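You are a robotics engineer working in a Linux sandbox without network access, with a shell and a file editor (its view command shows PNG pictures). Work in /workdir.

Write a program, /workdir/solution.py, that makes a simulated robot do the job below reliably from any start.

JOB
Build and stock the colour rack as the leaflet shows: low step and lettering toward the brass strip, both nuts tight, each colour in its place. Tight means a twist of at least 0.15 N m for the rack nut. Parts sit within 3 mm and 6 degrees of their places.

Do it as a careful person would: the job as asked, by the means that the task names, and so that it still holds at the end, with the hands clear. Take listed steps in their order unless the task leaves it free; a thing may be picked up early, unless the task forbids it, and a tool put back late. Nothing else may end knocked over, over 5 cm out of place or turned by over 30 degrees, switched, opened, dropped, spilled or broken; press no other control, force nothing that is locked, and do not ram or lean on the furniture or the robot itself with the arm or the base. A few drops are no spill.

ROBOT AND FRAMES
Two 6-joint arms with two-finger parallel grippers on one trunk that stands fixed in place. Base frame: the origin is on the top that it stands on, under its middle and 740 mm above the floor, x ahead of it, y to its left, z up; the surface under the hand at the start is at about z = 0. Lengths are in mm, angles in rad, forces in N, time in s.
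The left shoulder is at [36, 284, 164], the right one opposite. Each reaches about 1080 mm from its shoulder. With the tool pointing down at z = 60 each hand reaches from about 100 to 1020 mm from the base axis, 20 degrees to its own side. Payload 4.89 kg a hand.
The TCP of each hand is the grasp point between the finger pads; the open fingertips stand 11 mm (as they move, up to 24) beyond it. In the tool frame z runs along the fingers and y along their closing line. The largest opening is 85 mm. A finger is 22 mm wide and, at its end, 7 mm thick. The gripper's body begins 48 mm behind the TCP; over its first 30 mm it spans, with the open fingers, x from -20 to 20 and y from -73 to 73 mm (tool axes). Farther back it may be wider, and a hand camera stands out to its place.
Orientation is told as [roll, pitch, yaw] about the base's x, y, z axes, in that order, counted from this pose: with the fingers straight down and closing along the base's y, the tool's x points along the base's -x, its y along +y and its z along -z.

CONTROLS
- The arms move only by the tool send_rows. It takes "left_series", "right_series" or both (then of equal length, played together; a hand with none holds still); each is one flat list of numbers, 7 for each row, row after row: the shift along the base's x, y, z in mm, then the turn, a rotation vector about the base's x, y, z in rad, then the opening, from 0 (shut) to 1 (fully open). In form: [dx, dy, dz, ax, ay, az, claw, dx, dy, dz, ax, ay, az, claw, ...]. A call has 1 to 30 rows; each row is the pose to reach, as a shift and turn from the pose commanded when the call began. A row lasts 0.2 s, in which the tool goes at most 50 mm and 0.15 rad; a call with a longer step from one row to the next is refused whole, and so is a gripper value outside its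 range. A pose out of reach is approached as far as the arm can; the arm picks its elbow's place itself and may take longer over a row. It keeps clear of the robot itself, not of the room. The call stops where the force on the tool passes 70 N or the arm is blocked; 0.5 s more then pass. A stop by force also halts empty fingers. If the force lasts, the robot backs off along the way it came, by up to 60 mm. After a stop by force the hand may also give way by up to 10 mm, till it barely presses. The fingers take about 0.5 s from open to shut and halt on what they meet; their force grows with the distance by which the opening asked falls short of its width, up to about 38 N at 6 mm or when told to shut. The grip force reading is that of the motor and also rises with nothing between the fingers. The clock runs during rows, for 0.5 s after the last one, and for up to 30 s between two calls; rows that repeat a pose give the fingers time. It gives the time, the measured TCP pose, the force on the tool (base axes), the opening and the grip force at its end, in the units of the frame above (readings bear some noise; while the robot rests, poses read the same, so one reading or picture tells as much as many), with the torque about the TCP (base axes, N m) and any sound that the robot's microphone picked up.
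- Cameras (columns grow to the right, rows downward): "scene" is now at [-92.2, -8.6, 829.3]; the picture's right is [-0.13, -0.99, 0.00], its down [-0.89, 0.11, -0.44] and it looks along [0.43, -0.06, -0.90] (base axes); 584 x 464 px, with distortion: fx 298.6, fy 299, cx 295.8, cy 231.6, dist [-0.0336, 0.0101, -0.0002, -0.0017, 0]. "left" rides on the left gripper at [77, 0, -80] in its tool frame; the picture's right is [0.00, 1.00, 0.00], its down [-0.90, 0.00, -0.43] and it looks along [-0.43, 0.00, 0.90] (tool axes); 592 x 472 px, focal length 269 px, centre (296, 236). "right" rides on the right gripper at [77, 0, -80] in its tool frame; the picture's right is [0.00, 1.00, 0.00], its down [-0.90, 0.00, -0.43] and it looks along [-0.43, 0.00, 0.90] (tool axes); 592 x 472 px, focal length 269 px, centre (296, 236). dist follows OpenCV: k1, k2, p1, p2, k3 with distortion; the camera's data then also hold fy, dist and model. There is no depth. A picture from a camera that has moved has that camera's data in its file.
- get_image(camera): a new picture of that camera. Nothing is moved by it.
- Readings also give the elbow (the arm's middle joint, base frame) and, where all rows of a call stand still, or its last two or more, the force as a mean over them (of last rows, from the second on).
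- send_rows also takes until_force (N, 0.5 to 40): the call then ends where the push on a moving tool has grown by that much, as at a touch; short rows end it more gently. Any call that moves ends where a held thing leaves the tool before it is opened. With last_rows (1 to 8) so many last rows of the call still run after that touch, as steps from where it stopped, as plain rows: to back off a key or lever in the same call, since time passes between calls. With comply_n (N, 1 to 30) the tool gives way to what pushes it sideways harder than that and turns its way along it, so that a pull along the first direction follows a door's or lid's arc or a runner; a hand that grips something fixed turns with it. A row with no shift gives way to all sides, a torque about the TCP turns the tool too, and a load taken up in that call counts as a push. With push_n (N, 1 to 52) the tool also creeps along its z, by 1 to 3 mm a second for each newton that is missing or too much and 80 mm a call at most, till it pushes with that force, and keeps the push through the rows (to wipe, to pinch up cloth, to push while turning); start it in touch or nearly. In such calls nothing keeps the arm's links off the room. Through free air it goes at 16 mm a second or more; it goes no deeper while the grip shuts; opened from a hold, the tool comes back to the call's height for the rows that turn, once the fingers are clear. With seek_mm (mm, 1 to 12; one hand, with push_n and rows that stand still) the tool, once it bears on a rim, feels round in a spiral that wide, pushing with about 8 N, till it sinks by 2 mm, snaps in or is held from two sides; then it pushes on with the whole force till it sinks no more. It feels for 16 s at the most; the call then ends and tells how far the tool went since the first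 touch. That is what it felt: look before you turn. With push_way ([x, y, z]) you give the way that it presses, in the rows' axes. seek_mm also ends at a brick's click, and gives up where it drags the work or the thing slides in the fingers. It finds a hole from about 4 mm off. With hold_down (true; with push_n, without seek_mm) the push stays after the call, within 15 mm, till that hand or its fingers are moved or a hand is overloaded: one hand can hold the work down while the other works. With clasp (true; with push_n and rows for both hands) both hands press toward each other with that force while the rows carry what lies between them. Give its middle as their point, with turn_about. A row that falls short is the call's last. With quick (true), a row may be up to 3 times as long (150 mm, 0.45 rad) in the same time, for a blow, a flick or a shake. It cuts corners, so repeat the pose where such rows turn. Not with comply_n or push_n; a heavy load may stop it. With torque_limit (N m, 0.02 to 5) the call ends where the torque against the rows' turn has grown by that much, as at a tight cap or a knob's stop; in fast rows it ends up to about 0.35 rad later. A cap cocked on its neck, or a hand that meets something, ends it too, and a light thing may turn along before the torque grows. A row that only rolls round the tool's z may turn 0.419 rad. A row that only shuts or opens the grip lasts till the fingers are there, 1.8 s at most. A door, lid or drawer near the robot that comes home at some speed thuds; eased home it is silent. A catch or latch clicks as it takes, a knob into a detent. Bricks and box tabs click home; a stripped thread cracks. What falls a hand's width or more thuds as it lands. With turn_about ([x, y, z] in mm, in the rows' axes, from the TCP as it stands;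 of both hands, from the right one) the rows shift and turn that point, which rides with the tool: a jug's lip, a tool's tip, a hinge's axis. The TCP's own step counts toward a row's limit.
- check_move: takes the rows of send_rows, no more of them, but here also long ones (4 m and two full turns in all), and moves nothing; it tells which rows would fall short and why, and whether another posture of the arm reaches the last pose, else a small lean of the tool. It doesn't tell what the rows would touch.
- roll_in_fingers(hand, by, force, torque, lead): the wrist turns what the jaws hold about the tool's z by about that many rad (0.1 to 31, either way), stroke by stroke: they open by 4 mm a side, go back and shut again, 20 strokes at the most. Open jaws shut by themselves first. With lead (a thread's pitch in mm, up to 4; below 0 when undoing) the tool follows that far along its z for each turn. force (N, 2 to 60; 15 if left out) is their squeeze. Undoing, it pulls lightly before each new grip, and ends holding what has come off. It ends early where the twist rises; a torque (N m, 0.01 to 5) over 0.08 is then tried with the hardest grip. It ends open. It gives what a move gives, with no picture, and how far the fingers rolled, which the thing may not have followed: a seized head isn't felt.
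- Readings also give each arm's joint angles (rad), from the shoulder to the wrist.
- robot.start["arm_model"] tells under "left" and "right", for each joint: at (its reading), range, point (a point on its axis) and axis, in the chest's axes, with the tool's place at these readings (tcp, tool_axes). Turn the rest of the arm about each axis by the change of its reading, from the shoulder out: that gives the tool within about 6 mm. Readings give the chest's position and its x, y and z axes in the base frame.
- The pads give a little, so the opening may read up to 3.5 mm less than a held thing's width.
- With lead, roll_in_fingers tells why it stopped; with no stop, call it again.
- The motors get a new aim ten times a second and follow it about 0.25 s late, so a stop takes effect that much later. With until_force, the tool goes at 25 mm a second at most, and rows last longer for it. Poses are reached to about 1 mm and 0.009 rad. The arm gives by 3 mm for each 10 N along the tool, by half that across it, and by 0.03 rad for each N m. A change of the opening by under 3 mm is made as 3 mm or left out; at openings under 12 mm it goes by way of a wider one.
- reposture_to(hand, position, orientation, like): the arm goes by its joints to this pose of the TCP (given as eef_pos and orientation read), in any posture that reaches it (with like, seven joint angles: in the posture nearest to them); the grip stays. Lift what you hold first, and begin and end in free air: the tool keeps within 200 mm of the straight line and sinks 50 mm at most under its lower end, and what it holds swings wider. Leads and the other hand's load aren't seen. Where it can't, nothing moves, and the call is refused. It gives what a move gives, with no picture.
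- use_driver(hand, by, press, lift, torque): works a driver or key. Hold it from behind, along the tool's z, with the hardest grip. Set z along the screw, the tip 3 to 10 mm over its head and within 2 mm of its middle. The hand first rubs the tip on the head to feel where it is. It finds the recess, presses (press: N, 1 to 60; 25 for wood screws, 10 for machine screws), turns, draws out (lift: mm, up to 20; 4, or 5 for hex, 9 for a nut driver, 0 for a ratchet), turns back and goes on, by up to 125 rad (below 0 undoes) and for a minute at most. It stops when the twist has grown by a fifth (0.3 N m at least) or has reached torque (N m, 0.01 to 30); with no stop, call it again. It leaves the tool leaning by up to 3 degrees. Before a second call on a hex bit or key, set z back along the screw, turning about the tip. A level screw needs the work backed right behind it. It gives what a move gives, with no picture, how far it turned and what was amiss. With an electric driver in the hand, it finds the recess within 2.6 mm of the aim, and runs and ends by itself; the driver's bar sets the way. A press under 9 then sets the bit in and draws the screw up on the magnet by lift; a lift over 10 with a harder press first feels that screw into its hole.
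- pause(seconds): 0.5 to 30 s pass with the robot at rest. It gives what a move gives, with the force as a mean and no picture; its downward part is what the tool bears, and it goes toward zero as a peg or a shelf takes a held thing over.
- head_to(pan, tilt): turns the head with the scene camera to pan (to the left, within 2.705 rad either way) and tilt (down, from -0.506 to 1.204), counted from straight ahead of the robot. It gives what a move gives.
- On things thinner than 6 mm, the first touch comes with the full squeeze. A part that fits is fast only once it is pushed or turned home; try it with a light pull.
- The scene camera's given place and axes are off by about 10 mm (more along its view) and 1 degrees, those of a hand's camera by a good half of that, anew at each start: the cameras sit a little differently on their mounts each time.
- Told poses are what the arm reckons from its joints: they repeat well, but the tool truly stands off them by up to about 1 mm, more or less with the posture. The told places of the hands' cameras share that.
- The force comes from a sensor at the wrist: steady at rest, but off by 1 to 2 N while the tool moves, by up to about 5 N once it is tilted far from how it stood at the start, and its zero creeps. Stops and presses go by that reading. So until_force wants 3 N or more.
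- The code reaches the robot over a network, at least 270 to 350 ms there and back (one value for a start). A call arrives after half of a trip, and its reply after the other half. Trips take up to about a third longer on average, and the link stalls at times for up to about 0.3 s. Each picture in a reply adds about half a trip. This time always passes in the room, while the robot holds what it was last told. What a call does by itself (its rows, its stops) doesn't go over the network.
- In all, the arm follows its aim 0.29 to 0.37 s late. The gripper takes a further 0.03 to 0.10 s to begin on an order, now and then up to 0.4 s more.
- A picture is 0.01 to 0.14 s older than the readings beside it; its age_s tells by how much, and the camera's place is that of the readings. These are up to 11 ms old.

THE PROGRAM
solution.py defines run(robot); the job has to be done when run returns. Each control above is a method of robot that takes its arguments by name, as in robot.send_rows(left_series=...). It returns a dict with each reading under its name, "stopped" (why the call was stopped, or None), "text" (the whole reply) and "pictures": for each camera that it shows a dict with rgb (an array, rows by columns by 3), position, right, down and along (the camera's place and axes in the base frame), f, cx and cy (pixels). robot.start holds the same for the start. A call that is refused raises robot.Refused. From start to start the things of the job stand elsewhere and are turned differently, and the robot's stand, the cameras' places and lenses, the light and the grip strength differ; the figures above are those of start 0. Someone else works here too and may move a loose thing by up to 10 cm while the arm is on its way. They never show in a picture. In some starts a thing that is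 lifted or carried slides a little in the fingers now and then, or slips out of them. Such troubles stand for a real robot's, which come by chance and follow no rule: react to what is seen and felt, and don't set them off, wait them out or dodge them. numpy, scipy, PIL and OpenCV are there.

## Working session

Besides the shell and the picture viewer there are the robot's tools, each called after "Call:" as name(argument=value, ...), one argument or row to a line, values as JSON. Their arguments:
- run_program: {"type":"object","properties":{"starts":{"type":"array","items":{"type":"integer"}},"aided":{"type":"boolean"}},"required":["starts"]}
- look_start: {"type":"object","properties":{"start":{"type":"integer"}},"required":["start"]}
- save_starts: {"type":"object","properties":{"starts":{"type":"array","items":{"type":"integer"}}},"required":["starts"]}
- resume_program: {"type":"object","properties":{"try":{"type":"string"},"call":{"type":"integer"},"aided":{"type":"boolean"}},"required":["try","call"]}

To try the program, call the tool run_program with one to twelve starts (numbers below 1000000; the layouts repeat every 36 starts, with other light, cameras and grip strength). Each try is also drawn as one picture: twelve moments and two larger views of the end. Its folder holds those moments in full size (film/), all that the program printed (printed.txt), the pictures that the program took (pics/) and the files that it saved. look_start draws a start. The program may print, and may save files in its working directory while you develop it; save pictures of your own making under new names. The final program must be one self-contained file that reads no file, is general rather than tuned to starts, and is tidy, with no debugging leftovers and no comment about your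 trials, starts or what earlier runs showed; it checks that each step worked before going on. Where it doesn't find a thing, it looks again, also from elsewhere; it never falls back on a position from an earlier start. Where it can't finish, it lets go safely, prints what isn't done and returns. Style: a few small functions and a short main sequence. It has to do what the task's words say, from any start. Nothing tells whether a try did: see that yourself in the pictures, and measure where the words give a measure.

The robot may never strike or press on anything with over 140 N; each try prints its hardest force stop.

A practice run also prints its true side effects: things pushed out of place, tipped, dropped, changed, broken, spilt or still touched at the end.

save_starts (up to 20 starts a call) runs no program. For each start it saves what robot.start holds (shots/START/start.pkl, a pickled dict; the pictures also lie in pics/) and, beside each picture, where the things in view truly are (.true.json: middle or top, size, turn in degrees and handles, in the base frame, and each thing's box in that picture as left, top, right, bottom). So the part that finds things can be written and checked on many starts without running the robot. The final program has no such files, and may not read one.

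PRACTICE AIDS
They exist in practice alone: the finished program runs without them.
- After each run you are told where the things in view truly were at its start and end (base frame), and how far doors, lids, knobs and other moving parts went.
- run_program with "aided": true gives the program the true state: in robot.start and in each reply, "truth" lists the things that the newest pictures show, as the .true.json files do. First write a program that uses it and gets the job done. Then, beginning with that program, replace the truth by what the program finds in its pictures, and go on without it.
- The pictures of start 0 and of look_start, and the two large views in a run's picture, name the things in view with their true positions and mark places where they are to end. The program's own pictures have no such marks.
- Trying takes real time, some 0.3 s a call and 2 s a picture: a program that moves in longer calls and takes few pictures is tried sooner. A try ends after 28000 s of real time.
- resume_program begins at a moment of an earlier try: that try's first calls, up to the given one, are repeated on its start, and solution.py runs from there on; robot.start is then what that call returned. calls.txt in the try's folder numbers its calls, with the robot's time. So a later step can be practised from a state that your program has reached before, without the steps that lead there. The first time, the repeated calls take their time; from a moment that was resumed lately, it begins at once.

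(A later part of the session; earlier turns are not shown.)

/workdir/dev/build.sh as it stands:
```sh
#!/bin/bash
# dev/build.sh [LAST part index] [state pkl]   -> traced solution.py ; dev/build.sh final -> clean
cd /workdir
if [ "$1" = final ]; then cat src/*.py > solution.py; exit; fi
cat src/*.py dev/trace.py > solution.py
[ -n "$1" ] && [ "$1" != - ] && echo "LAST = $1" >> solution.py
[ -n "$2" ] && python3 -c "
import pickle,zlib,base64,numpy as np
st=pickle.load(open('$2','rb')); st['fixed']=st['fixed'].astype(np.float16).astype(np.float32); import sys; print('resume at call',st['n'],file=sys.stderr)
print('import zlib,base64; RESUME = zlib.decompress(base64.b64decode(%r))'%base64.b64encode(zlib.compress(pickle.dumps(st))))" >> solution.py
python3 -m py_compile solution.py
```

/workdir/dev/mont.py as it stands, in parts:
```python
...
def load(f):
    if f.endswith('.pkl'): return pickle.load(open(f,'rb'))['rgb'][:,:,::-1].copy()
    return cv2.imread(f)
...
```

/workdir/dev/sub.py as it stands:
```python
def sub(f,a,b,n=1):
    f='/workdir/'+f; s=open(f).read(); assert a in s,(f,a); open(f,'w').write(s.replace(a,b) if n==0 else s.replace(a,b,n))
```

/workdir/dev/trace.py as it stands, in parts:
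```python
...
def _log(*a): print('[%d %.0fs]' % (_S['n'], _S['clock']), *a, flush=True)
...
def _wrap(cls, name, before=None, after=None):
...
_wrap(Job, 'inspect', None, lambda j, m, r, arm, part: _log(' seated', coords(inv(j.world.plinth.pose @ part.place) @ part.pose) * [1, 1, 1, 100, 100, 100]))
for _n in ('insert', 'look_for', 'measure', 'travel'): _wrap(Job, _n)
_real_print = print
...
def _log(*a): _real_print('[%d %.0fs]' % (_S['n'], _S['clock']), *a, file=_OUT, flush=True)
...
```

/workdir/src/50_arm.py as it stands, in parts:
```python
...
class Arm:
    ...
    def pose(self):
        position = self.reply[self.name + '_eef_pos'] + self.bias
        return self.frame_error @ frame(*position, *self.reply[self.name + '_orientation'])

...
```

Call:
run_program(
  starts=[0,1,2,5,6,7],
  aided=true,
)

```text
start 0: the program ran to its end; ended at 290 s after 159 calls; force stops 0; side effects: none; picture: runs/017_start0/film.png
truly, at the start (base frame, mm): marble plinth middle [376.0, -5.0, 9.0], turned -90.0 degrees; stepped side middle [272.0, 231.0, 62.0], turned -84.0 degrees; stepped side middle [278.0, 179.0, 62.0], turned -84.0 degrees; rack shelf middle [294.0, -215.0, 6.0], turned -1.0 degrees; rack shelf middle [592.0, -329.0, 6.0], turned -85.0 degrees; rack shelf middle [297.0, -460.0, 6.0], turned 42.0 degrees; back board middle [494.0, -285.0, 69.0], turned -90.0 degrees; gold glitter pot middle [195.0, -8.0, 13.0], turned -155.0 degrees; pink glitter pot middle [270.0, -299.0, 13.0], turned -161.0 degrees; silver glitter pot middle [153.0, 163.0, 13.0], turned 66.0 degrees; teal glitter pot middle [448.0, 182.0, 13.0], turned 117.0 degrees; black powder jar middle [282.0, 441.0, 21.0], turned -134.0 degrees; beige powder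 jar middle [189.0, 307.0, 21.0], turned 95.0 degrees; purple powder jar middle [76.0, 57.0, 21.0], turned -98.0 degrees; yellow powder jar middle [258.0, 362.0, 21.0], turned 25.0 degrees; red lacquer bottle middle [451.0, 267.0, 34.0], turned 9.0 degrees
truly, at the end (base frame, mm): marble plinth middle [376.0, -5.0, 9.0], turned -90.0 degrees; stepped side middle [272.0, 231.0, 62.0], turned -84.0 degrees; stepped side middle [379.0, 109.0, 64.0], turned -91.0 degrees; rack shelf middle [294.0, -215.0, 6.0], turned -1.0 degrees; rack shelf middle [592.0, -329.0, 6.0], turned -85.0 degrees; rack shelf middle [297.0, -460.0, 6.0], turned 42.0 degrees; back board middle [494.0, -285.0, 69.0], turned -90.0 degrees; gold glitter pot middle [195.0, -8.0, 13.0], turned -155.0 degrees; pink glitter pot middle [270.0, -299.0, 13.0], turned -161.0 degrees; silver glitter pot middle [153.0, 163.0, 13.0], turned 66.0 degrees; teal glitter pot middle [448.0, 182.0, 13.0], turned 117.0 degrees; black powder jar middle [282.0, 441.0, 21.0], turned -134.0 degrees; beige powder jar middle [189.0, 307.0, 21.0], turned 95.0 degrees; purple powder jar middle [76.0, 57.0, 21.0], turned -98.0 degrees; yellow powder jar middle [258.0, 362.0, 21.0], turned 25.0 degrees; red lacquer bottle middle [451.0, 267.0, 34.0], turned 9.0 degrees
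Not done: it is not where it was seen

start 1: the program ran to its end; ended at 412 s after 209 calls; force stops 0; side effects: none; picture: runs/017_start1/film.png
truly, at the start (base frame, mm): marble plinth middle [402.0, -186.0, 9.0], turned -90.0 degrees; stepped side middle [337.0, 75.0, 62.0], turned -93.0 degrees; stepped side middle [334.0, 23.0, 62.0], turned -93.0 degrees; rack shelf middle [368.0, -366.0, 6.0], turned 0.0 degrees; rack shelf middle [311.0, -442.0, 6.0], turned 0.0 degrees; rack shelf middle [379.0, -603.0, 6.0], turned -48.0 degrees; back board middle [596.0, -447.0, 69.0], turned -106.0 degrees; gold glitter pot middle [71.0, -116.0, 13.0], turned -180.0 degrees; pink glitter pot middle [148.0, -205.0, 13.0], turned -10.0 degrees; silver glitter pot middle [131.0, -136.0, 13.0], turned 127.0 degrees; teal glitter pot middle [271.0, -268.0, 13.0], turned 100.0 degrees; black powder jar middle [287.0, 215.0, 21.0], turned -153.0 degrees; beige powder jar middle [484.0, 53.0, 21.0], turned -5.0 degrees; purple powder jar middle [250.0, -153.0, 21.0], turned 171.0 degrees; yellow powder jar middle [193.0, 34.0, 21.0], turned 6.0 degrees; red lacquer bottle middle [411.0, 142.0, 34.0], turned -108.0 degrees
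truly, at the end (base frame, mm): marble plinth middle [402.0, -186.0, 9.0], turned -90.0 degrees; stepped side middle [406.0, -300.0, 64.0], turned -89.0 degrees; stepped side middle [404.0, -72.0, 64.0], turned -90.0 degrees; rack shelf middle [368.0, -366.0, 6.0], turned 0.0 degrees; rack shelf middle [395.0, -187.0, 72.0], turned 91.0 degrees; rack shelf middle [348.0, -187.0, 44.0], turned 91.0 degrees; back board middle [596.0, -447.0, 69.0], turned -106.0 degrees; gold glitter pot middle [71.0, -116.0, 13.0], turned -180.0 degrees; pink glitter pot middle [148.0, -205.0, 13.0], turned -10.0 degrees; silver glitter pot middle [131.0, -136.0, 13.0], turned 127.0 degrees; teal glitter pot middle [271.0, -268.0, 13.0], turned 100.0 degrees; black powder jar middle [287.0, 215.0, 21.0], turned -153.0 degrees; beige powder jar middle [484.0, 53.0, 21.0], turned -5.0 degrees; purple powder jar middle [250.0, -153.0, 21.0], turned 171.0 degrees; yellow powder jar middle [193.0, 34.0, 21.0], turned 6.0 degrees; red lacquer bottle middle [411.0, 142.0, 34.0], turned -108.0 degrees
Not done: it is out of reach

start 2: the program ran to its end; ended at 434 s after 246 calls; force stops 0; side effects: none; picture: runs/017_start2/film.png
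truly, at the start (base frame, mm): marble plinth middle [364.0, -128.0, 9.0], turned -85.0 degrees; stepped side middle [279.0, 177.0, 62.0], turned -80.0 degrees; stepped side middle [288.0, 125.0, 62.0], turned -80.0 degrees; rack shelf middle [316.0, -310.0, 6.0], turned 0.0 degrees; rack shelf middle [292.0, -396.0, 6.0], turned -2.0 degrees; rack shelf middle [203.0, -527.0, 6.0], turned 176.0 degrees; back board middle [508.0, -434.0, 69.0], turned -82.0 degrees; gold glitter pot middle [139.0, -130.0, 13.0], turned 150.0 degrees; pink glitter pot middle [76.0, -254.0, 13.0], turned -169.0 degrees; silver glitter pot middle [81.0, -116.0, 13.0], turned -125.0 degrees; teal glitter pot middle [114.0, -25.0, 13.0], turned 22.0 degrees; black powder jar middle [269.0, 258.0, 21.0], turned 120.0 degrees; beige powder jar middle [285.0, 372.0, 21.0], turned -20.0 degrees; purple powder jar middle [404.0, 79.0, 21.0], turned 91.0 degrees; yellow powder jar middle [359.0, 264.0, 21.0], turned -71.0 degrees; red lacquer bottle middle [159.0, 363.0, 34.0], turned -140.0 degrees
truly, at the end (base frame, mm): marble plinth middle [364.0, -128.0, 9.0], turned -85.0 degrees; stepped side middle [376.0, -247.0, 64.0], turned -85.0 degrees; stepped side middle [359.0, -19.0, 64.0], turned -85.0 degrees; rack shelf middle [316.0, -310.0, 6.0], turned 0.0 degrees; rack shelf middle [311.0, -136.0, 44.0], turned 94.0 degrees; rack shelf middle [358.0, -118.0, 56.0], turned -86.0 degrees; back board middle [508.0, -434.0, 69.0], turned -82.0 degrees; gold glitter pot middle [139.0, -130.0, 13.0], turned 150.0 degrees; pink glitter pot middle [76.0, -254.0, 13.0], turned -169.0 degrees; silver glitter pot middle [81.0, -116.0, 13.0], turned -125.0 degrees; teal glitter pot middle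 [114.0, -25.0, 13.0], turned 22.0 degrees; black powder jar middle [269.0, 258.0, 21.0], turned 120.0 degrees; beige powder jar middle [285.0, 372.0, 21.0], turned -20.0 degrees; purple powder jar middle [404.0, 79.0, 21.0], turned 91.0 degrees; yellow powder jar middle [359.0, 264.0, 21.0], turned -71.0 degrees; red lacquer bottle middle [159.0, 363.0, 34.0], turned -140.0 degrees
Not done: it does not sit in its place

start 5: the program ran to its end; ended at 366 s after 202 calls; force stops 0; side effects: none; picture: runs/017_start5/film.png
truly, at the start (base frame, mm): marble plinth middle [413.0, -69.0, 9.0], turned -85.0 degrees; stepped side middle [386.0, 173.0, 62.0], turned -86.0 degrees; stepped side middle [389.0, 121.0, 62.0], turned -86.0 degrees; rack shelf middle [385.0, -259.0, 6.0], turned 1.0 degrees; rack shelf middle [362.0, -329.0, 6.0], turned -2.0 degrees; rack shelf middle [328.0, -502.0, 6.0], turned 89.0 degrees; back board middle [585.0, -324.0, 69.0], turned -110.0 degrees; gold glitter pot middle [267.0, -169.0, 13.0], turned 144.0 degrees; pink glitter pot middle [190.0, -69.0, 13.0], turned 133.0 degrees; silver glitter pot middle [170.0, -235.0, 13.0], turned 78.0 degrees; teal glitter pot middle [181.0, 16.0, 13.0], turned -131.0 degrees; black powder jar middle [393.0, 306.0, 21.0], turned 173.0 degrees; purple powder jar middle [504.0, 216.0, 21.0], turned 87.0 degrees; red lacquer bottle middle [601.0, 314.0, 34.0], turned 18.0 degrees; orange lacquer bottle middle [309.0, 327.0, 34.0], turned -108.0 degrees; green lacquer bottle middle [366.0, 238.0, 34.0], turned -168.0 degrees
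truly, at the end (base frame, mm): marble plinth middle [413.0, -69.0, 9.0], turned -85.0 degrees; stepped side middle [425.0, -182.0, 64.0], turned -85.0 degrees; stepped side middle [406.0, 45.0, 64.0], turned -85.0 degrees; rack shelf middle [385.0, -259.0, 6.0], turned 1.0 degrees; rack shelf middle [360.0, -74.0, 44.0], turned -85.0 degrees; rack shelf middle [406.0, -70.0, 72.0], turned 95.0 degrees; back board middle [585.0, -324.0, 69.0], turned -110.0 degrees; gold glitter pot middle [267.0, -169.0, 13.0], turned 144.0 degrees; pink glitter pot middle [190.0, -69.0, 13.0], turned 133.0 degrees; silver glitter pot middle [170.0, -235.0, 13.0], turned 78.0 degrees; teal glitter pot middle [181.0, 16.0, 13.0], turned -131.0 degrees; black powder jar middle [393.0, 306.0, 21.0], turned 173.0 degrees; beige powder jar middle [234.0, 415.0, 21.0], turned -88.0 degrees; purple powder jar middle [504.0, 216.0, 21.0], turned 87.0 degrees; yellow powder jar middle [206.0, 355.0, 21.0], turned -148.0 degrees; red lacquer bottle middle [601.0, 314.0, 34.0], turned 18.0 degrees
Not done: it is out of reach

start 6: the program ran to its end; ended at 377 s after 208 calls; force stops 0; side effects: none; picture: runs/017_start6/film.png
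truly, at the start (base frame, mm): marble plinth middle [330.0, -71.0, 9.0], turned -83.0 degrees; stepped side middle [266.0, 175.0, 62.0], turned -80.0 degrees; stepped side middle [275.0, 124.0, 62.0], turned -80.0 degrees; rack shelf middle [324.0, -259.0, 6.0], turned 2.0 degrees; rack shelf middle [286.0, -339.0, 6.0], turned 0.0 degrees; rack shelf middle [297.0, -410.0, 6.0], turned 1.0 degrees; back board middle [524.0, -308.0, 69.0], turned -72.0 degrees; gold glitter pot middle [408.0, 138.0, 13.0], turned -180.0 degrees; pink glitter pot middle [188.0, -1.0, 13.0], turned -25.0 degrees; silver glitter pot middle [150.0, -190.0, 13.0], turned -127.0 degrees; teal glitter pot middle [123.0, -97.0, 13.0], turned 115.0 degrees; black powder jar middle [206.0, 271.0, 21.0], turned -4.0 degrees; beige powder jar middle [229.0, 413.0, 21.0], turned -62.0 degrees; purple powder jar middle [439.0, 258.0, 21.0], turned 178.0 degrees; yellow powder jar middle [-9.0, 122.0, 21.0], turned -16.0 degrees; red lacquer bottle middle [258.0, 269.0, 34.0], turned -55.0 degrees
truly, at the end (base frame, mm): marble plinth middle [330.0, -71.0, 9.0], turned -83.0 degrees; stepped side middle [320.0, 43.0, 64.0], turned -83.0 degrees; stepped side middle [347.0, -184.0, 64.0], turned -83.0 degrees; rack shelf middle [324.0, -259.0, 6.0], turned 2.0 degrees; rack shelf middle [278.0, -77.0, 44.0], turned -83.0 degrees; rack shelf middle [324.0, -71.0, 72.0], turned 97.0 degrees; back board middle [524.0, -308.0, 69.0], turned -72.0 degrees; gold glitter pot middle [408.0, 138.0, 13.0], turned -180.0 degrees; pink glitter pot middle [188.0, -1.0, 13.0], turned -25.0 degrees; silver glitter pot middle [150.0, -190.0, 13.0], turned -127.0 degrees; teal glitter pot middle [123.0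, -97.0, 13.0], turned 115.0 degrees; black powder jar middle [206.0, 271.0, 21.0], turned -4.0 degrees; beige powder jar middle [229.0, 413.0, 21.0], turned -62.0 degrees; purple powder jar middle [439.0, 258.0, 21.0], turned 178.0 degrees; yellow powder jar middle [-9.0, 122.0, 21.0], turned -16.0 degrees; red lacquer bottle middle [258.0, 269.0, 34.0], turned -55.0 degrees
Not done: it is out of reach

start 7: the program ran to its end; ended at 931 s after 359 calls; force stops 0; side effects: cr sign is still touched; picture: runs/017_start7/film.png
truly, at the start (base frame, mm): marble plinth middle [401.0, -70.0, 9.0], turned -90.0 degrees; stepped side middle [339.0, 181.0, 62.0], turned -90.0 degrees; stepped side middle [339.0, 129.0, 62.0], turned -90.0 degrees; rack shelf middle [262.0, -256.0, 6.0], turned 5.0 degrees; rack shelf middle [276.0, -344.0, 6.0], turned 6.0 degrees; rack shelf middle [287.0, -491.0, 6.0], turned -167.0 degrees; back board middle [595.0, -348.0, 69.0], turned -109.0 degrees; gold glitter pot middle [246.0, -116.0, 13.0], turned -108.0 degrees; pink glitter pot middle [266.0, 2.0, 13.0], turned -151.0 degrees; silver glitter pot middle [144.0, 182.0, 13.0], turned 121.0 degrees; teal glitter pot middle [212.0, 1.0, 13.0], turned 16.0 degrees; black powder jar middle [175.0, 249.0, 21.0], turned -95.0 degrees; beige powder jar middle [292.0, 368.0, 21.0], turned -43.0 degrees; purple powder jar middle [503.0, 173.0, 21.0], turned -70.0 degrees; yellow powder jar middle [103.0, 295.0, 21.0], turned 89.0 degrees; red lacquer bottle middle [380.0, 291.0, 34.0], turned 168.0 degrees
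truly, at the end (base frame, mm): marble plinth middle [401.0, -70.0, 9.0], turned -90.0 degrees; stepped side middle [405.0, -183.0, 64.0], turned -90.0 degrees; stepped side middle [403.0, 44.0, 64.0], turned -90.0 degrees; rack shelf middle [347.0, -70.0, 44.0], turned -90.0 degrees; rack shelf middle [394.0, -70.0, 72.0], turned -89.0 degrees; rack shelf middle [441.0, -70.0, 100.0], turned -90.0 degrees; back board middle [475.0, -72.0, 163.0], turned -90.0 degrees; gold glitter pot middle [246.0, -116.0, 13.0], turned -108.0 degrees; pink glitter pot middle [266.0, 2.0, 13.0], turned -151.0 degrees; silver glitter pot middle [144.0, 182.0, 13.0], turned 121.0 degrees; teal glitter pot middle [212.0, 1.0, 13.0], turned 16.0 degrees; black powder jar middle [175.0, 249.0, 21.0], turned -95.0 degrees; beige powder jar middle [292.0, 368.0, 21.0], turned -43.0 degrees; purple powder jar middle [503.0, 173.0, 21.0], turned -70.0 degrees; yellow powder jar middle [103.0, 295.0, 21.0], turned 89.0 degrees; red lacquer bottle middle [380.0, 291.0, 34.0], turned 168.0 degrees
Not done: the right hand did not arrive: out of reach
```

```bash
cd /workdir; for s in 0 1 2 5 6 7; do echo "--- $s"; cat runs/017_start$s/log.txt | grep -v "fit inspect\|fit fit_rack" | cut -c1-170 | tail -$([ $s = 0 -o $s = 2 ] && echo 26 || echo 12); done; grep -h "lower: short" runs/017_start*/log.txt | awk '{print $5}' | tr '\n' ' '
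```

```text
--- 0
[95 192s]  lower: short -0.9 F [0.3, -0.4, 0.5]
[101 201s]  seated [-0.37  0.02  0.    0.    0.   -0.41]
[101 201s] ==== part 1 side
[104 206s]  plan left hand [293.38 233.34  80.7    0.     0.     0.1 ] turn 0.00
[105 206s]    fit fit_loose side left agree 0.82 [-0.4   1.13  0.  ] [0. 0. 1.]
[107 208s]    fit fit_loose side left agree 0.66 [0.63 0.   0.  ] [ 0.  0. -1.]
[110 214s]    fit fit_loose side left agree 0.23 [-0.87  1.28  0.  ] [0. 0. 4.]
[111 218s] !! pick it is not where it was seen
[117 226s] find side True [271.61 231.89   0.     0.     0.     0.1 ]
[120 230s]  plan left hand [293.51 234.05  80.7    0.     0.     0.1 ] turn 0.00
[121 230s]    fit fit_loose side left agree 0.76 [-0.45  0.58  0.  ] [ 0.  0. -1.]
[123 232s]    fit fit_loose side left agree 0.65 [-0.23 -0.09  0.  ] [ 0.  0. -2.]
[126 238s]    fit fit_loose side left agree 0.28 [-0.02  1.03  0.  ] [0. 0. 7.]
[127 242s] !! pick it is not where it was seen
[133 250s] find side True [271.8  231.83   0.     0.     0.     0.1 ]
[136 254s]  plan left hand [293.69 234.01  80.7    0.     0.     0.1 ] turn 0.00
[137 254s]    fit fit_loose side left agree 0.77 [-0.83  0.46  0.  ] [ 0.  0. -3.]
[139 256s]    fit fit_loose side left agree 0.60 [-0.27  0.21  0.  ] [ 0.  0. -1.]
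[142 262s]    fit fit_loose side left agree 0.23 [-0.03  1.47  0.  ] [ 0.  0. 15.]
[143 265s] !! pick it is not where it was seen
[149 274s] find side True [271.59 231.86   0.     0.     0.     0.1 ]
[152 278s]  plan left hand [293.48 234.03  80.7    0.     0.     0.1 ] turn 0.00
[153 278s]    fit fit_loose side left agree 0.77 [-0.91  0.61  0.  ] [ 0.  0. -3.]
[155 280s]    fit fit_loose side left agree 0.59 [ 0.33 -0.06  0.  ] [ 0.  0. -1.]
[158 286s]    fit fit_loose side left agree 0.38 [-0.3   1.57  0.  ] [ 0.  0. 15.]
[159 290s] !! pick it is not where it was seen
--- 1
[177 354s]    no: left hand would fall short: row 11, 12, 13, 14, 15 (row 11: joint 3 at its end (1 is at the shoulder); short b
[181 367s]  plan right hand [ 314.73 -443.48   26.11    0.      0.25    0.01] turn 0.00
[182 367s]    fit fit_loose shelf right agree 0.97 [0.2  1.28 0.  ] [0. 0. 3.]
[184 370s]    fit fit_loose shelf right agree 0.77 [ 0.04 -0.02  0.  ] [ 0.  0. -0.]
[187 373s]    fit fit_loose shelf right agree 0.62 [0.29 0.13 0.  ] [0. 0. 1.]
[189 377s]  picked, opening 44.0 F [0.1, 0.0, -0.9]
[195 388s]    fit measure shelf right agree 0.91 [-0.13  0.04  1.1 ] [-0.  3. -1.]
[203 401s]    send_rows {'until_force': 4} z 92.0 F [-0.6, 0.7, 0.4] open 44.0 stopped in row 10 (right hand): the force on the tool changed by as much as was asked; the 
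[203 401s]  lower: short 1.0 F [-0.6, 0.7, 0.4]
[209 411s]  seated [-0.69 -0.15  0.    0.    0.    0.23]
[209 411s] ==== part 4 shelf
[209 411s] !! plan it is out of reach
--- 2
[170 295s]    no: left hand would fall short: row 10, 11, 12, 13, 14, 15, 16 (row 10: the arm would meet the other arm; short by
[174 310s]  plan right hand [ 296.56 -395.7    26.11    0.      0.25   -0.04] turn 0.00
[175 310s]    fit fit_loose shelf right agree 0.94 [ 0.5  -0.43  0.  ] [0. 0. 2.]
[177 312s]    fit fit_loose shelf right agree 0.75 [ 0.11 -0.13  0.  ] [0. 0. 1.]
[180 316s]    fit fit_loose shelf right agree 0.66 [-0.19  0.25  0.  ] [0. 0. 0.]
[182 320s]  picked, opening 44.0 F [0.8, -0.3, -1.1]
[188 331s]    fit measure shelf right agree 0.93 [-0.52  0.15  1.25] [0. 2. 0.]
[194 341s]    send_rows {'until_force': 4} z 64.1 F [-0.1, 0.0, 0.6] open 44.0 stopped in row 10 (right hand): the force on the tool changed by as much as was asked; the 
[194 341s]  lower: short 1.3 F [-0.1, 0.0, 0.6]
[200 352s]  seated [ 0.56  0.17  0.    0.    0.   -0.11]
[200 352s] ==== part 3 shelf
[201 352s]    no: right hand would fall short: row 6 (row 6: the arm would meet the robot's body; short by 16.0 mm and 0.0 rad; 
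[202 352s]    no: right hand would fall short: row 8 (row 8: the arm would meet the robot's body; short by 18.0 mm and 0.0 rad; 
[205 359s]  plan right hand [ 210.01 -526.39   26.65   -0.      0.45   -0.08] turn 0.00
[206 359s]    fit fit_loose shelf right agree 0.95 [ 0.66 -0.62  0.  ] [ 0.  0. -1.]
[208 362s]    fit fit_loose shelf right agree 0.85 [-0.71  0.14  0.  ] [ 0.  0. -1.]
[211 365s]    fit fit_loose shelf right agree 0.81 [-0.05  0.05  0.  ] [0. 0. 1.]
[213 370s]  picked, opening 44.0 F [1.6, -0.3, -1.9]
[220 384s]    fit measure shelf right agree 0.30 [-1.98  0.59  2.81] [ -2. -50.  -5.]
[229 398s]    send_rows {'until_force': 4} z 100.1 F [1.4, 2.2, -0.6] open 44.0 stopped in row 4 (right hand): the force on the tool changed by as much as was asked; the 
[229 398s]  lower: short 11.1 F [1.4, 2.2, -0.6]
[236 412s]    fit measure shelf right agree 0.31 [ 0.93 -0.14 -1.2 ] [ -6. -52. -12.]
[239 417s]    send_rows {'until_force': 4} z 101.7 F [0.2, 2.3, -1.1] open 44.0 stopped in row 4 (right hand): the force on the tool changed by as much as was asked; the 
[239 417s]  lower: short 11.0 F [0.2, 2.3, -1.1]
[240 423s]    send_rows {'push_n': 10, 'seek_mm': 4, 'push_way': [0, 0, -1]} z 80.8 F [0.3, 0.2, 0.5] open 44.0 stopped in row 3 (right hand): it sank and bears again, or
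[246 434s] !! inspect it does not sit in its place
--- 5
[171 303s] ==== part 3 shelf
[178 328s]  plan right hand [ 327.5  -501.81   24.09    0.      0.      1.56] turn -3.14
[179 328s]    fit fit_loose shelf right agree 0.95 [-0.69  0.23  0.  ] [0. 0. 1.]
[181 330s]    fit fit_loose shelf right agree 0.92 [ 0.19 -0.09  0.  ] [ 0.  0. -0.]
[184 334s]    fit fit_loose shelf right agree 0.89 [-0.39 -0.04  0.  ] [0. 0. 0.]
[186 337s]  picked, opening 44.1 F [-0.3, 0.7, -2.7]
[192 348s]    fit measure shelf right agree 0.93 [ 1.06 -0.04  0.5 ] [-0. -5. -2.]
[196 355s]    send_rows {'until_force': 4} z 90.1 F [0.1, 0.4, 0.0] open 44.1 stopped in row 10 (right hand): the force on the tool changed by as much as was asked; the {
[196 355s]  lower: short 0.9 F [0.1, 0.4, 0.0]
[202 365s]  seated [-0.37 -0.34  0.    0.    0.    0.  ]
[202 365s] ==== part 4 shelf
[202 365s] !! plan it is out of reach
--- 6
[182 324s]    no: right hand would fall short: row 8 (row 8: the arm would meet the robot's body; short by 20.0 mm and 0.0 rad; 
[186 339s]  plan right hand [ 301.55 -410.71   26.11    0.      0.25    0.02] turn 0.00
[187 339s]    fit fit_loose shelf right agree 1.00 [-0.37  0.9   0.  ] [0. 0. 1.]
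[189 341s]    fit fit_loose shelf right agree 1.00 [-0.1  -0.14  0.  ] [ 0.  0. -0.]
[192 345s]    fit fit_loose shelf right agree 1.00 [0.23 0.02 0.  ] [0. 0. 1.]
[194 349s]  picked, opening 43.9 F [-0.3, -0.6, -0.8]
[200 360s]    fit measure shelf right agree 0.93 [-0.33  0.08 -0.68] [1. 1. 6.]
[202 366s]    send_rows {'until_force': 4} z 94.6 F [-1.3, -0.2, 0.6] open 43.9 stopped in row 10 (right hand): the force on the tool changed by as much as was asked; the
[202 366s]  lower: short 0.4 F [-1.3, -0.2, 0.6]
[208 376s]  seated [ 0.19 -0.41  0.    0.    0.    0.02]
[208 376s] ==== part 4 shelf
[208 376s] !! plan it is out of reach
--- 7
[327 718s]  lower: short 4.6 F [0.7, -0.5, 1.3]
[328 778s]    roll_in_fingers {'hand': 'left', 'by': 25, 'force': 20, 'torque': 0.22, 'lead': 0.8} z 135.4 F [0.4, -0.1, 0.9] open 34.4  {'fingers rolled': 19.199, 'strok
[329 854s]    roll_in_fingers {'hand': 'left', 'by': 25, 'force': 20, 'torque': 0.22, 'lead': 0.8} z 132.4 F [0.6, -0.4, -0.1] open 34.4 the twist at the wrist rose to th
[332 857s]  seated [ 0.55 -0.06  0.    0.    0.    0.  ]
[332 857s] ==== part 7 back board
[340 887s]  plan right hand [ 595.66 -349.66  123.62   -0.02    0.      1.23] turn 0.00
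[341 887s]    fit fit_loose back board right agree 0.97 [-0.83 -1.55 -0.  ] [1. 0. 1.]
[343 889s]    fit fit_loose back board right agree 0.91 [ 2.34 -0.03  0.  ] [-0.  0. -0.]
[346 893s]    fit fit_loose back board right agree 0.77 [ 0.   -0.25  0.  ] [1. 0. 0.]
[348 897s]  picked, opening 4.0 F [-0.2, -0.8, -1.8]
[358 929s]    fit measure back board left agree 0.98 [-3.73  0.37  1.92] [-0.  1.  0.]
[359 931s] !! lower the right hand did not arrive: out of reach
-0.9 -1.4 0.5 1.4 1.0 0.0 -1.3 1.3 11.1 11.0 -0.8 -0.8 1.3 0.9 -1.7 0.5 1.1 0.4 6.4 -1.3 -0.8 1.5 0.9 0.3 3.7 4.6 
```

```bash
cd /workdir/runs; tail -4 017_start7/log.txt | cut -c1-400; python3 ../dev/mont.py 017_start0/f0110_fit_loose_side.jpg 017_start0/f0107_fit_loose_side.jpg 017_start2/f0211_fit_loose_shelf.jpg $(ls 017_start2/f021[4-9]_fit_rack*) 017_start2/f0220_measure_shelf.jpg 017_start2/f0236_measure_shelf.jpg -o /tmp/m.png -s 0.55 -c 3
```

```text
[348 897s]  picked, opening 4.0 F [-0.2, -0.8, -1.8]
[358 929s]    fit fit_rack plinth right agree 0.93 [-0.87  0.46 -0.44] [0. 0. 3.]
[358 929s]    fit measure back board left agree 0.98 [-3.73  0.37  1.92] [-0.  1.  0.]
[359 931s] !! lower the right hand did not arrive: out of reach
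```

View /tmp/m.png

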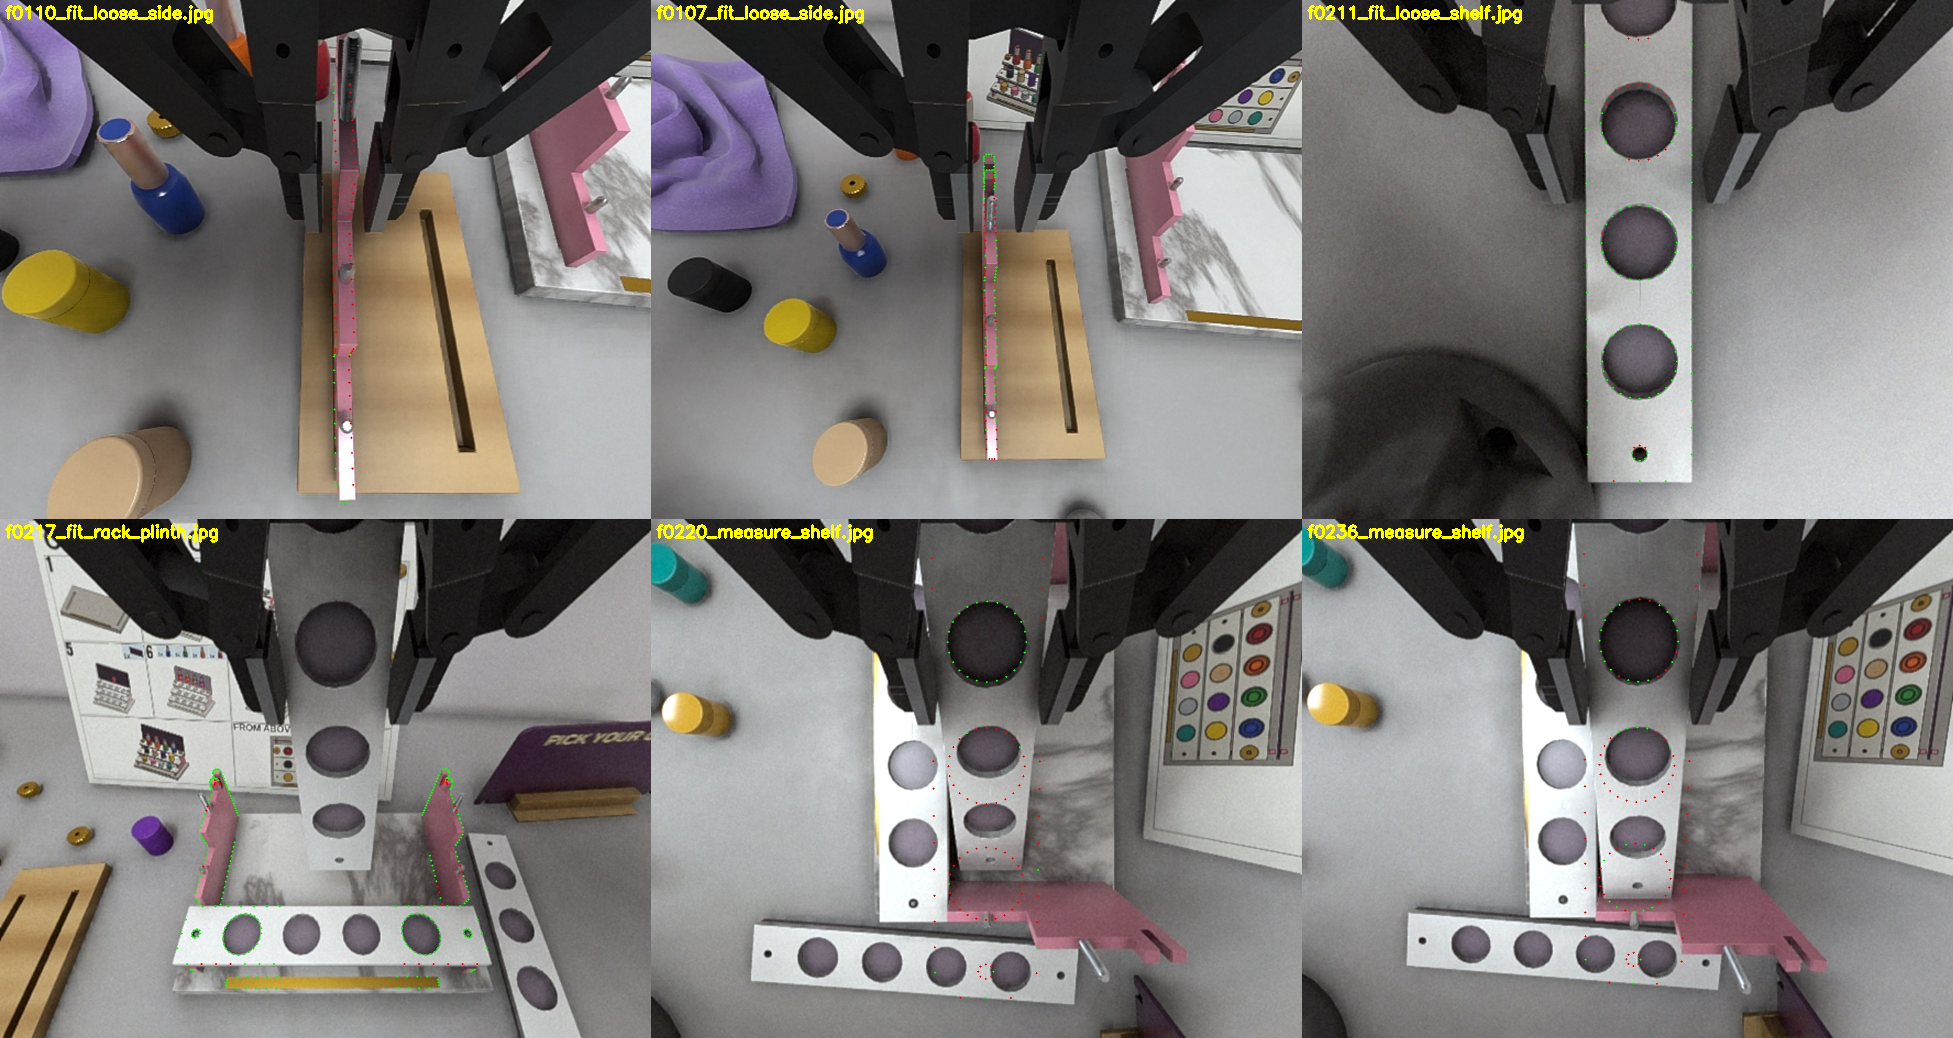

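```bash
cd /workdir; sed -n '211,218p' runs/017_start2/calls.txt; cat > solution.py <<'E'
import numpy as np, cv2
def run(robot):
    ims=[]
    print(robot.start['right_eef_pos'], robot.start['right_orientation'])
    for k in range(8):
        ims.append(np.asarray(robot.get_image(camera='right')['pictures']['right']['rgb'])[::-1,::-1,::-1][::2,::2])
        r=robot.send_rows(right_series=[0,0,28,0,0,0,35/85]*2)
        print(r['right_eef_pos'], r['right_wrist_force'], r['right_moment'], r['right_opening'], r['stopped'])
    cv2.imwrite('lift.png',np.vstack([np.hstack(ims[:4]),np.hstack(ims[4:])]))
E
```

```text
211 365.9 s get_image
212 367.6 s send_rows
213 369.6 s send_rows
214 370.1 s check_move
215 377.2 s send_rows
216 378.6 s send_rows
217 379.0 s get_image
218 379.7 s check_move
```

Call:
resume_program(
  try="runs/017_start2",
  call=213,
)

```text
start 2: the program ran to its end; ended at 386 s after 16 calls; force stops 0; side effects: cr shelf2 is still touched; picture: runs/018_start2/film.png
truly, at the start (base frame, mm): marble plinth middle [364.0, -128.0, 9.0], turned -85.0 degrees; stepped side middle [279.0, 177.0, 62.0], turned -80.0 degrees; stepped side middle [288.0, 125.0, 62.0], turned -80.0 degrees; rack shelf middle [316.0, -310.0, 6.0], turned 0.0 degrees; rack shelf middle [292.0, -396.0, 6.0], turned -2.0 degrees; rack shelf middle [203.0, -527.0, 6.0], turned 176.0 degrees; back board middle [508.0, -434.0, 69.0], turned -82.0 degrees; gold glitter pot middle [139.0, -130.0, 13.0], turned 150.0 degrees; pink glitter pot middle [76.0, -254.0, 13.0], turned -169.0 degrees; silver glitter pot middle [81.0, -116.0, 13.0], turned -125.0 degrees; teal glitter pot middle [114.0, -25.0, 13.0], turned 22.0 degrees; black powder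 jar middle [269.0, 258.0, 21.0], turned 120.0 degrees; beige powder jar middle [285.0, 372.0, 21.0], turned -20.0 degrees; purple powder jar middle [404.0, 79.0, 21.0], turned 91.0 degrees; yellow powder jar middle [359.0, 264.0, 21.0], turned -71.0 degrees; red lacquer bottle middle [159.0, 363.0, 34.0], turned -140.0 degrees
truly, at the end (base frame, mm): marble plinth middle [364.0, -128.0, 9.0], turned -85.0 degrees; stepped side middle [375.0, -241.0, 64.0], turned -85.0 degrees; stepped side middle [358.0, -14.0, 64.0], turned -86.0 degrees; rack shelf middle [316.0, -310.0, 6.0], turned 0.0 degrees; rack shelf middle [311.0, -132.0, 44.0], turned 94.0 degrees; rack shelf middle [205.0, -527.0, 249.0], turned -179.0 degrees; back board middle [508.0, -434.0, 69.0], turned -82.0 degrees; gold glitter pot middle [139.0, -130.0, 13.0], turned 150.0 degrees; pink glitter pot middle [76.0, -254.0, 13.0], turned -169.0 degrees; silver glitter pot middle [81.0, -116.0, 13.0], turned -125.0 degrees; teal glitter pot middle [114.0, -25.0, 13.0], turned 22.0 degrees; black powder jar middle [269.0, 258.0, 21.0], turned 120.0 degrees; beige powder jar middle [285.0, 372.0, 21.0], turned -20.0 degrees; purple powder jar middle [404.0, 79.0, 21.0], turned 91.0 degrees; yellow powder jar middle [359.0, 264.0, 21.0], turned -71.0 degrees; red lacquer bottle middle [159.0, 363.0, 34.0], turned -140.0 degrees
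[209.8, -527.1, 54.5] [0.004, 0.447, -0.075]
[209.5, -527.0, 82.7] [1.6, -0.9, -1.8] [0.04, 0.1, 0.04] 44.0 None
[209.6, -527.4, 111.2] [2.2, -0.9, -1.4] [0.01, 0.12, 0.05] 44.0 None
[208.4, -527.4, 134.9] [-2.7, -4.3, -14.7] [-0.72, -0.73, 0.5] 44.4 None
[210.3, -527.9, 166.7] [3.1, -2.7, -2.6] [-0.22, -0.17, 0.22] 44.9 None
[210.0, -527.0, 194.9] [1.7, -0.2, -0.7] [0.05, 0.19, 0.0] 44.9 None
[209.3, -526.8, 222.4] [2.0, -0.9, -1.0] [0.16, 0.22, -0.04] 44.9 None
[209.9, -526.9, 250.7] [1.4, -1.0, -0.6] [0.18, 0.14, -0.05] 44.9 None
[209.6, -527.0, 278.6] [1.9, -0.7, -0.6] [0.14, 0.19, -0.04] 44.9 None
```

View /workdir/runs/018_start2/lift.png

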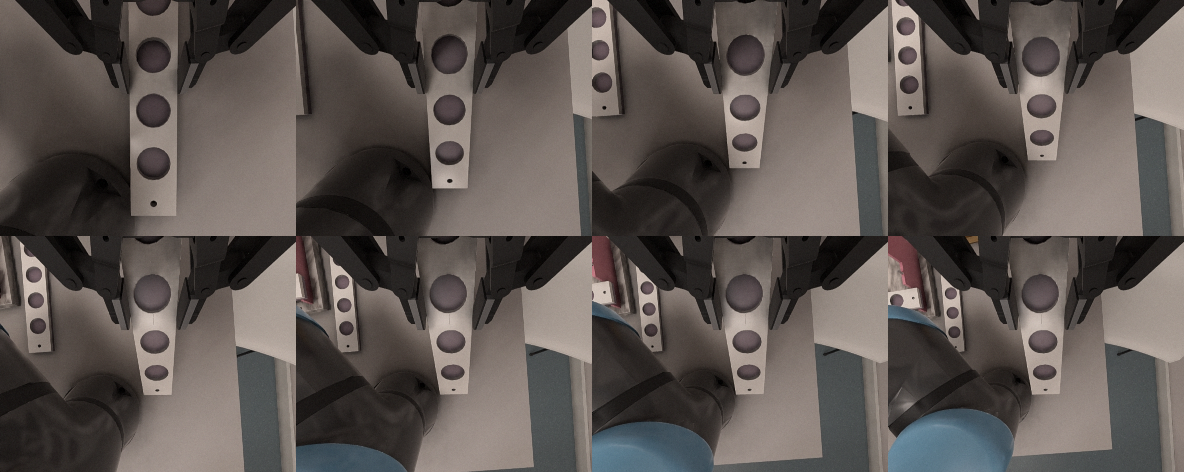

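```bash
cd /workdir; python3 - <<'E'
exec(open('dev/sub.py').read())
sub('dev/trace.py',"for _n in ('insert',","""def _sent(arm, m, r, poses, **k):
    e = arm.pose[:3, 3] - poses[-1][:3, 3]
    if not r and np.linalg.norm(e) > 2 and not k: _log('   off course', arm.name, e, 'F', arm.reply[arm.name + '_wrist_force'], 'bias', arm.bias)
_wrap(Arm, 'send', None, _sent)
_wrap(Arm, 'look', lambda a: a.bias.copy(), lambda a, m, r: np.linalg.norm(a.bias - m) > 1 and _log('   bias jump', a.name, a.bias - m))
for _n in ('insert',""")
E
dev/build.sh 7 runs/017_start7/state07.pkl
```

```text
resume at call 332
```

Call:
resume_program(
  try="runs/017_start7",
  call=332,
  aided=true,
)

```text
start 7: the program ran to its end; ended at 1046 s after 71 calls; force stops 0; side effects: none; picture: runs/019_start7/film.png
truly, at the start (base frame, mm): marble plinth middle [401.0, -70.0, 9.0], turned -90.0 degrees; stepped side middle [339.0, 181.0, 62.0], turned -90.0 degrees; stepped side middle [339.0, 129.0, 62.0], turned -90.0 degrees; rack shelf middle [262.0, -256.0, 6.0], turned 5.0 degrees; rack shelf middle [276.0, -344.0, 6.0], turned 6.0 degrees; rack shelf middle [287.0, -491.0, 6.0], turned -167.0 degrees; back board middle [595.0, -348.0, 69.0], turned -109.0 degrees; gold glitter pot middle [246.0, -116.0, 13.0], turned -108.0 degrees; pink glitter pot middle [266.0, 2.0, 13.0], turned -151.0 degrees; silver glitter pot middle [144.0, 182.0, 13.0], turned 121.0 degrees; teal glitter pot middle [212.0, 1.0, 13.0], turned 16.0 degrees; black powder jar middle [175.0, 249.0, 21.0], turned -95.0 degrees; beige powder jar middle [292.0, 368.0, 21.0], turned -43.0 degrees; purple powder jar middle [503.0, 173.0, 21.0], turned -70.0 degrees; yellow powder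 jar middle [103.0, 295.0, 21.0], turned 89.0 degrees; red lacquer bottle middle [380.0, 291.0, 34.0], turned 168.0 degrees
truly, at the end (base frame, mm): marble plinth middle [401.0, -70.0, 9.0], turned -90.0 degrees; stepped side middle [405.0, -183.0, 64.0], turned -90.0 degrees; stepped side middle [403.0, 44.0, 64.0], turned -90.0 degrees; rack shelf middle [347.0, -70.0, 44.0], turned -90.0 degrees; rack shelf middle [394.0, -70.0, 72.0], turned -90.0 degrees; rack shelf middle [441.0, -70.0, 99.0], turned -90.0 degrees; back board middle [475.0, -70.0, 139.0], turned -90.0 degrees; gold glitter pot middle [246.0, -116.0, 13.0], turned -108.0 degrees; pink glitter pot middle [266.0, 2.0, 13.0], turned -151.0 degrees; silver glitter pot middle [144.0, 182.0, 13.0], turned 121.0 degrees; teal glitter pot middle [212.0, 1.0, 13.0], turned 16.0 degrees; black powder jar middle [175.0, 249.0, 21.0], turned -95.0 degrees; beige powder jar middle [292.0, 368.0, 21.0], turned -43.0 degrees; purple powder jar middle [503.0, 173.0, 21.0], turned -70.0 degrees; yellow powder jar middle [103.0, 295.0, 21.0], turned 89.0 degrees; red lacquer bottle middle [380.0, 291.0, 34.0], turned 168.0 degrees
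Not done: dev stop
```

```bash
cd /workdir; cut -c1-250 runs/019_start7/log.txt;  python3 - <<'E'
import pickle
for r in ('017_start7/truth0358','017_start7/truth0346'):
    print([ (t['name'],t['centre'],t['yaw'],t['tilt']) for t in pickle.load(open('/workdir/runs/%s.pkl'%r,'rb')) if 'board' in t['name']])
E
tail -12 runs/017_start7/calls.txt; python3 dev/mont.py runs/017_start7/f0358_measure_board.jpg runs/017_start7/f0358_fit_rack_plinth.jpg -o /tmp/m.png -s .7 -c 2
```

```text
[332 0s] ==== part 7 back board
[340 887s]  plan right hand [ 595.66 -349.66  123.62   -0.02    0.      1.23] turn 0.00
[341 887s]    fit fit_loose back board right agree 0.97 [-0.67 -2.47 -0.  ] [-5.  0.  1.]
[343 889s]    fit fit_loose back board right agree 0.91 [-1.95 -0.03 -0.  ] [ 0. -0. -0.]
[346 893s]    fit fit_loose back board right agree 0.81 [-0.   -0.04 -0.  ] [-0.  0.  0.]
[348 897s]  picked, opening 4.0 F [-0.7, -0.3, -1.5]
[353 915s]    off course left [-2.98  0.92  0.08] F [-0.2, -0.2, -0.6] bias [-0.75 -0.49 -0.22]
[358 929s]    fit fit_rack plinth right agree 0.91 [-0.72  0.39 -0.62] [0. 0. 4.]
[358 929s]    fit measure back board left agree 0.98 [0.67 0.33 1.92] [ 0. -0. -0.]
[364 940s]    send_rows {'until_force': 4} z 194.2 F [0.5, 0.0, -1.7] open 4.0 stopped in row 15 (right hand): the force on the tool changed by as much as was asked; the {} 
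[364 940s]  lower: short 2.9 F [0.5, 0.0, -1.7]
[370 957s]    off course left [-2.33  1.15  0.19] F [0.2, -0.5, -0.5] bias [-0.58 -0.69  0.33]
[375 971s]    fit fit_rack plinth right agree 0.94 [ 0.25 -0.28  0.21] [ 0.  0. -0.]
[375 971s]    fit measure back board left agree 0.97 [ 0.16  0.33 -0.03] [ 0.  0. -0.]
[383 984s]    send_rows {'until_force': 4} z 204.8 F [0.3, -0.1, -1.6] open 4.0 stopped in row 8 (right hand): the force on the tool changed by as much as was asked; the  {} 
[383 984s]  lower: short 13.7 F [0.3, -0.1, -1.6]
[384 999s]    send_rows {'push_n': 10, 'seek_mm': 4, 'push_way': [0, 0, -1]} z 193.8 F [-0.2, 1.2, 0.5] open 4.0 stopped in row 3 (right hand): it sank and bears again, or is held from two sides; the commanded pose is now the measured one {'the right
[390 1016s]    off course left [-2.68  0.75  0.26] F [-0.2, 0.0, -0.3] bias [-0.88 -0.55  0.02]
[394 1030s]    off course left [0.57 1.99 0.07] F [1.1, 0.3, 0.7] bias [-1.1  -0.75  0.07]
[395 1030s]    fit fit_rack plinth right agree 0.93 [ 0.02  0.14 -0.  ] [ 0.  0. -0.]
[395 1030s]    fit measure back board left agree 1.00 [-0.14  0.48 -0.17] [-0. -0.  0.]
[397 1036s]    send_rows {'until_force': 4} z 193.5 F [-0.2, 0.0, 0.7] open 4.0 stopped in row 15 (right hand): the force on the tool changed by as much as was asked; the {} 
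[397 1036s]  lower: short 2.3 F [-0.2, 0.0, 0.7]
[403 1045s]    fit fit_rack plinth right agree 0.90 [ 0.27 -0.19  0.64] [0. 0. 0.]
[403 1045s]    fit inspect back board right agree 0.90 [ 1.1  -0.    1.34] [-11.  -1.   1.]
[403 1045s]    fit inspect side right agree 0.81 [ 0.07 -0.08  0.  ] [0. 0. 1.]
[403 1045s]    fit inspect side right agree 0.88 [ 0.62 -0.58  0.  ] [ 0.  0. -1.]
[403 1045s]    fit inspect shelf right agree 0.94 [ 0.27 -0.02  0.  ] [0. 0. 1.]
[403 1045s]    fit inspect shelf right agree 0.88 [-0.01  0.06  0.  ] [0. 0. 2.]
[403 1045s]    fit inspect shelf right agree 0.95 [-0.81  0.43  0.  ] [0. 0. 3.]
[403 1045s]    fit inspect back board right agree 0.52 [-0.11  1.49 -0.  ] [0. 0. 1.]
[403 1045s]  seated [ 1.39  1.86 -0.    0.    0.    0.35]
[('back board', [475.0, -67.0, 187.0], -90.0, 0)]
[('back board', [595.0, -348.0, 69.0], -109.0, 2)]
348 896.9 s send_rows
349 897.3 s check_move
350 901.2 s send_rows
351 901.6 s check_move
352 908.7 s send_rows
353 914.8 s send_rows
354 915.1 s get_image
355 915.6 s check_move
356 922.5 s send_rows
357 928.6 s send_rows
358 929.0 s get_image
359 930.6 s send_rows
```

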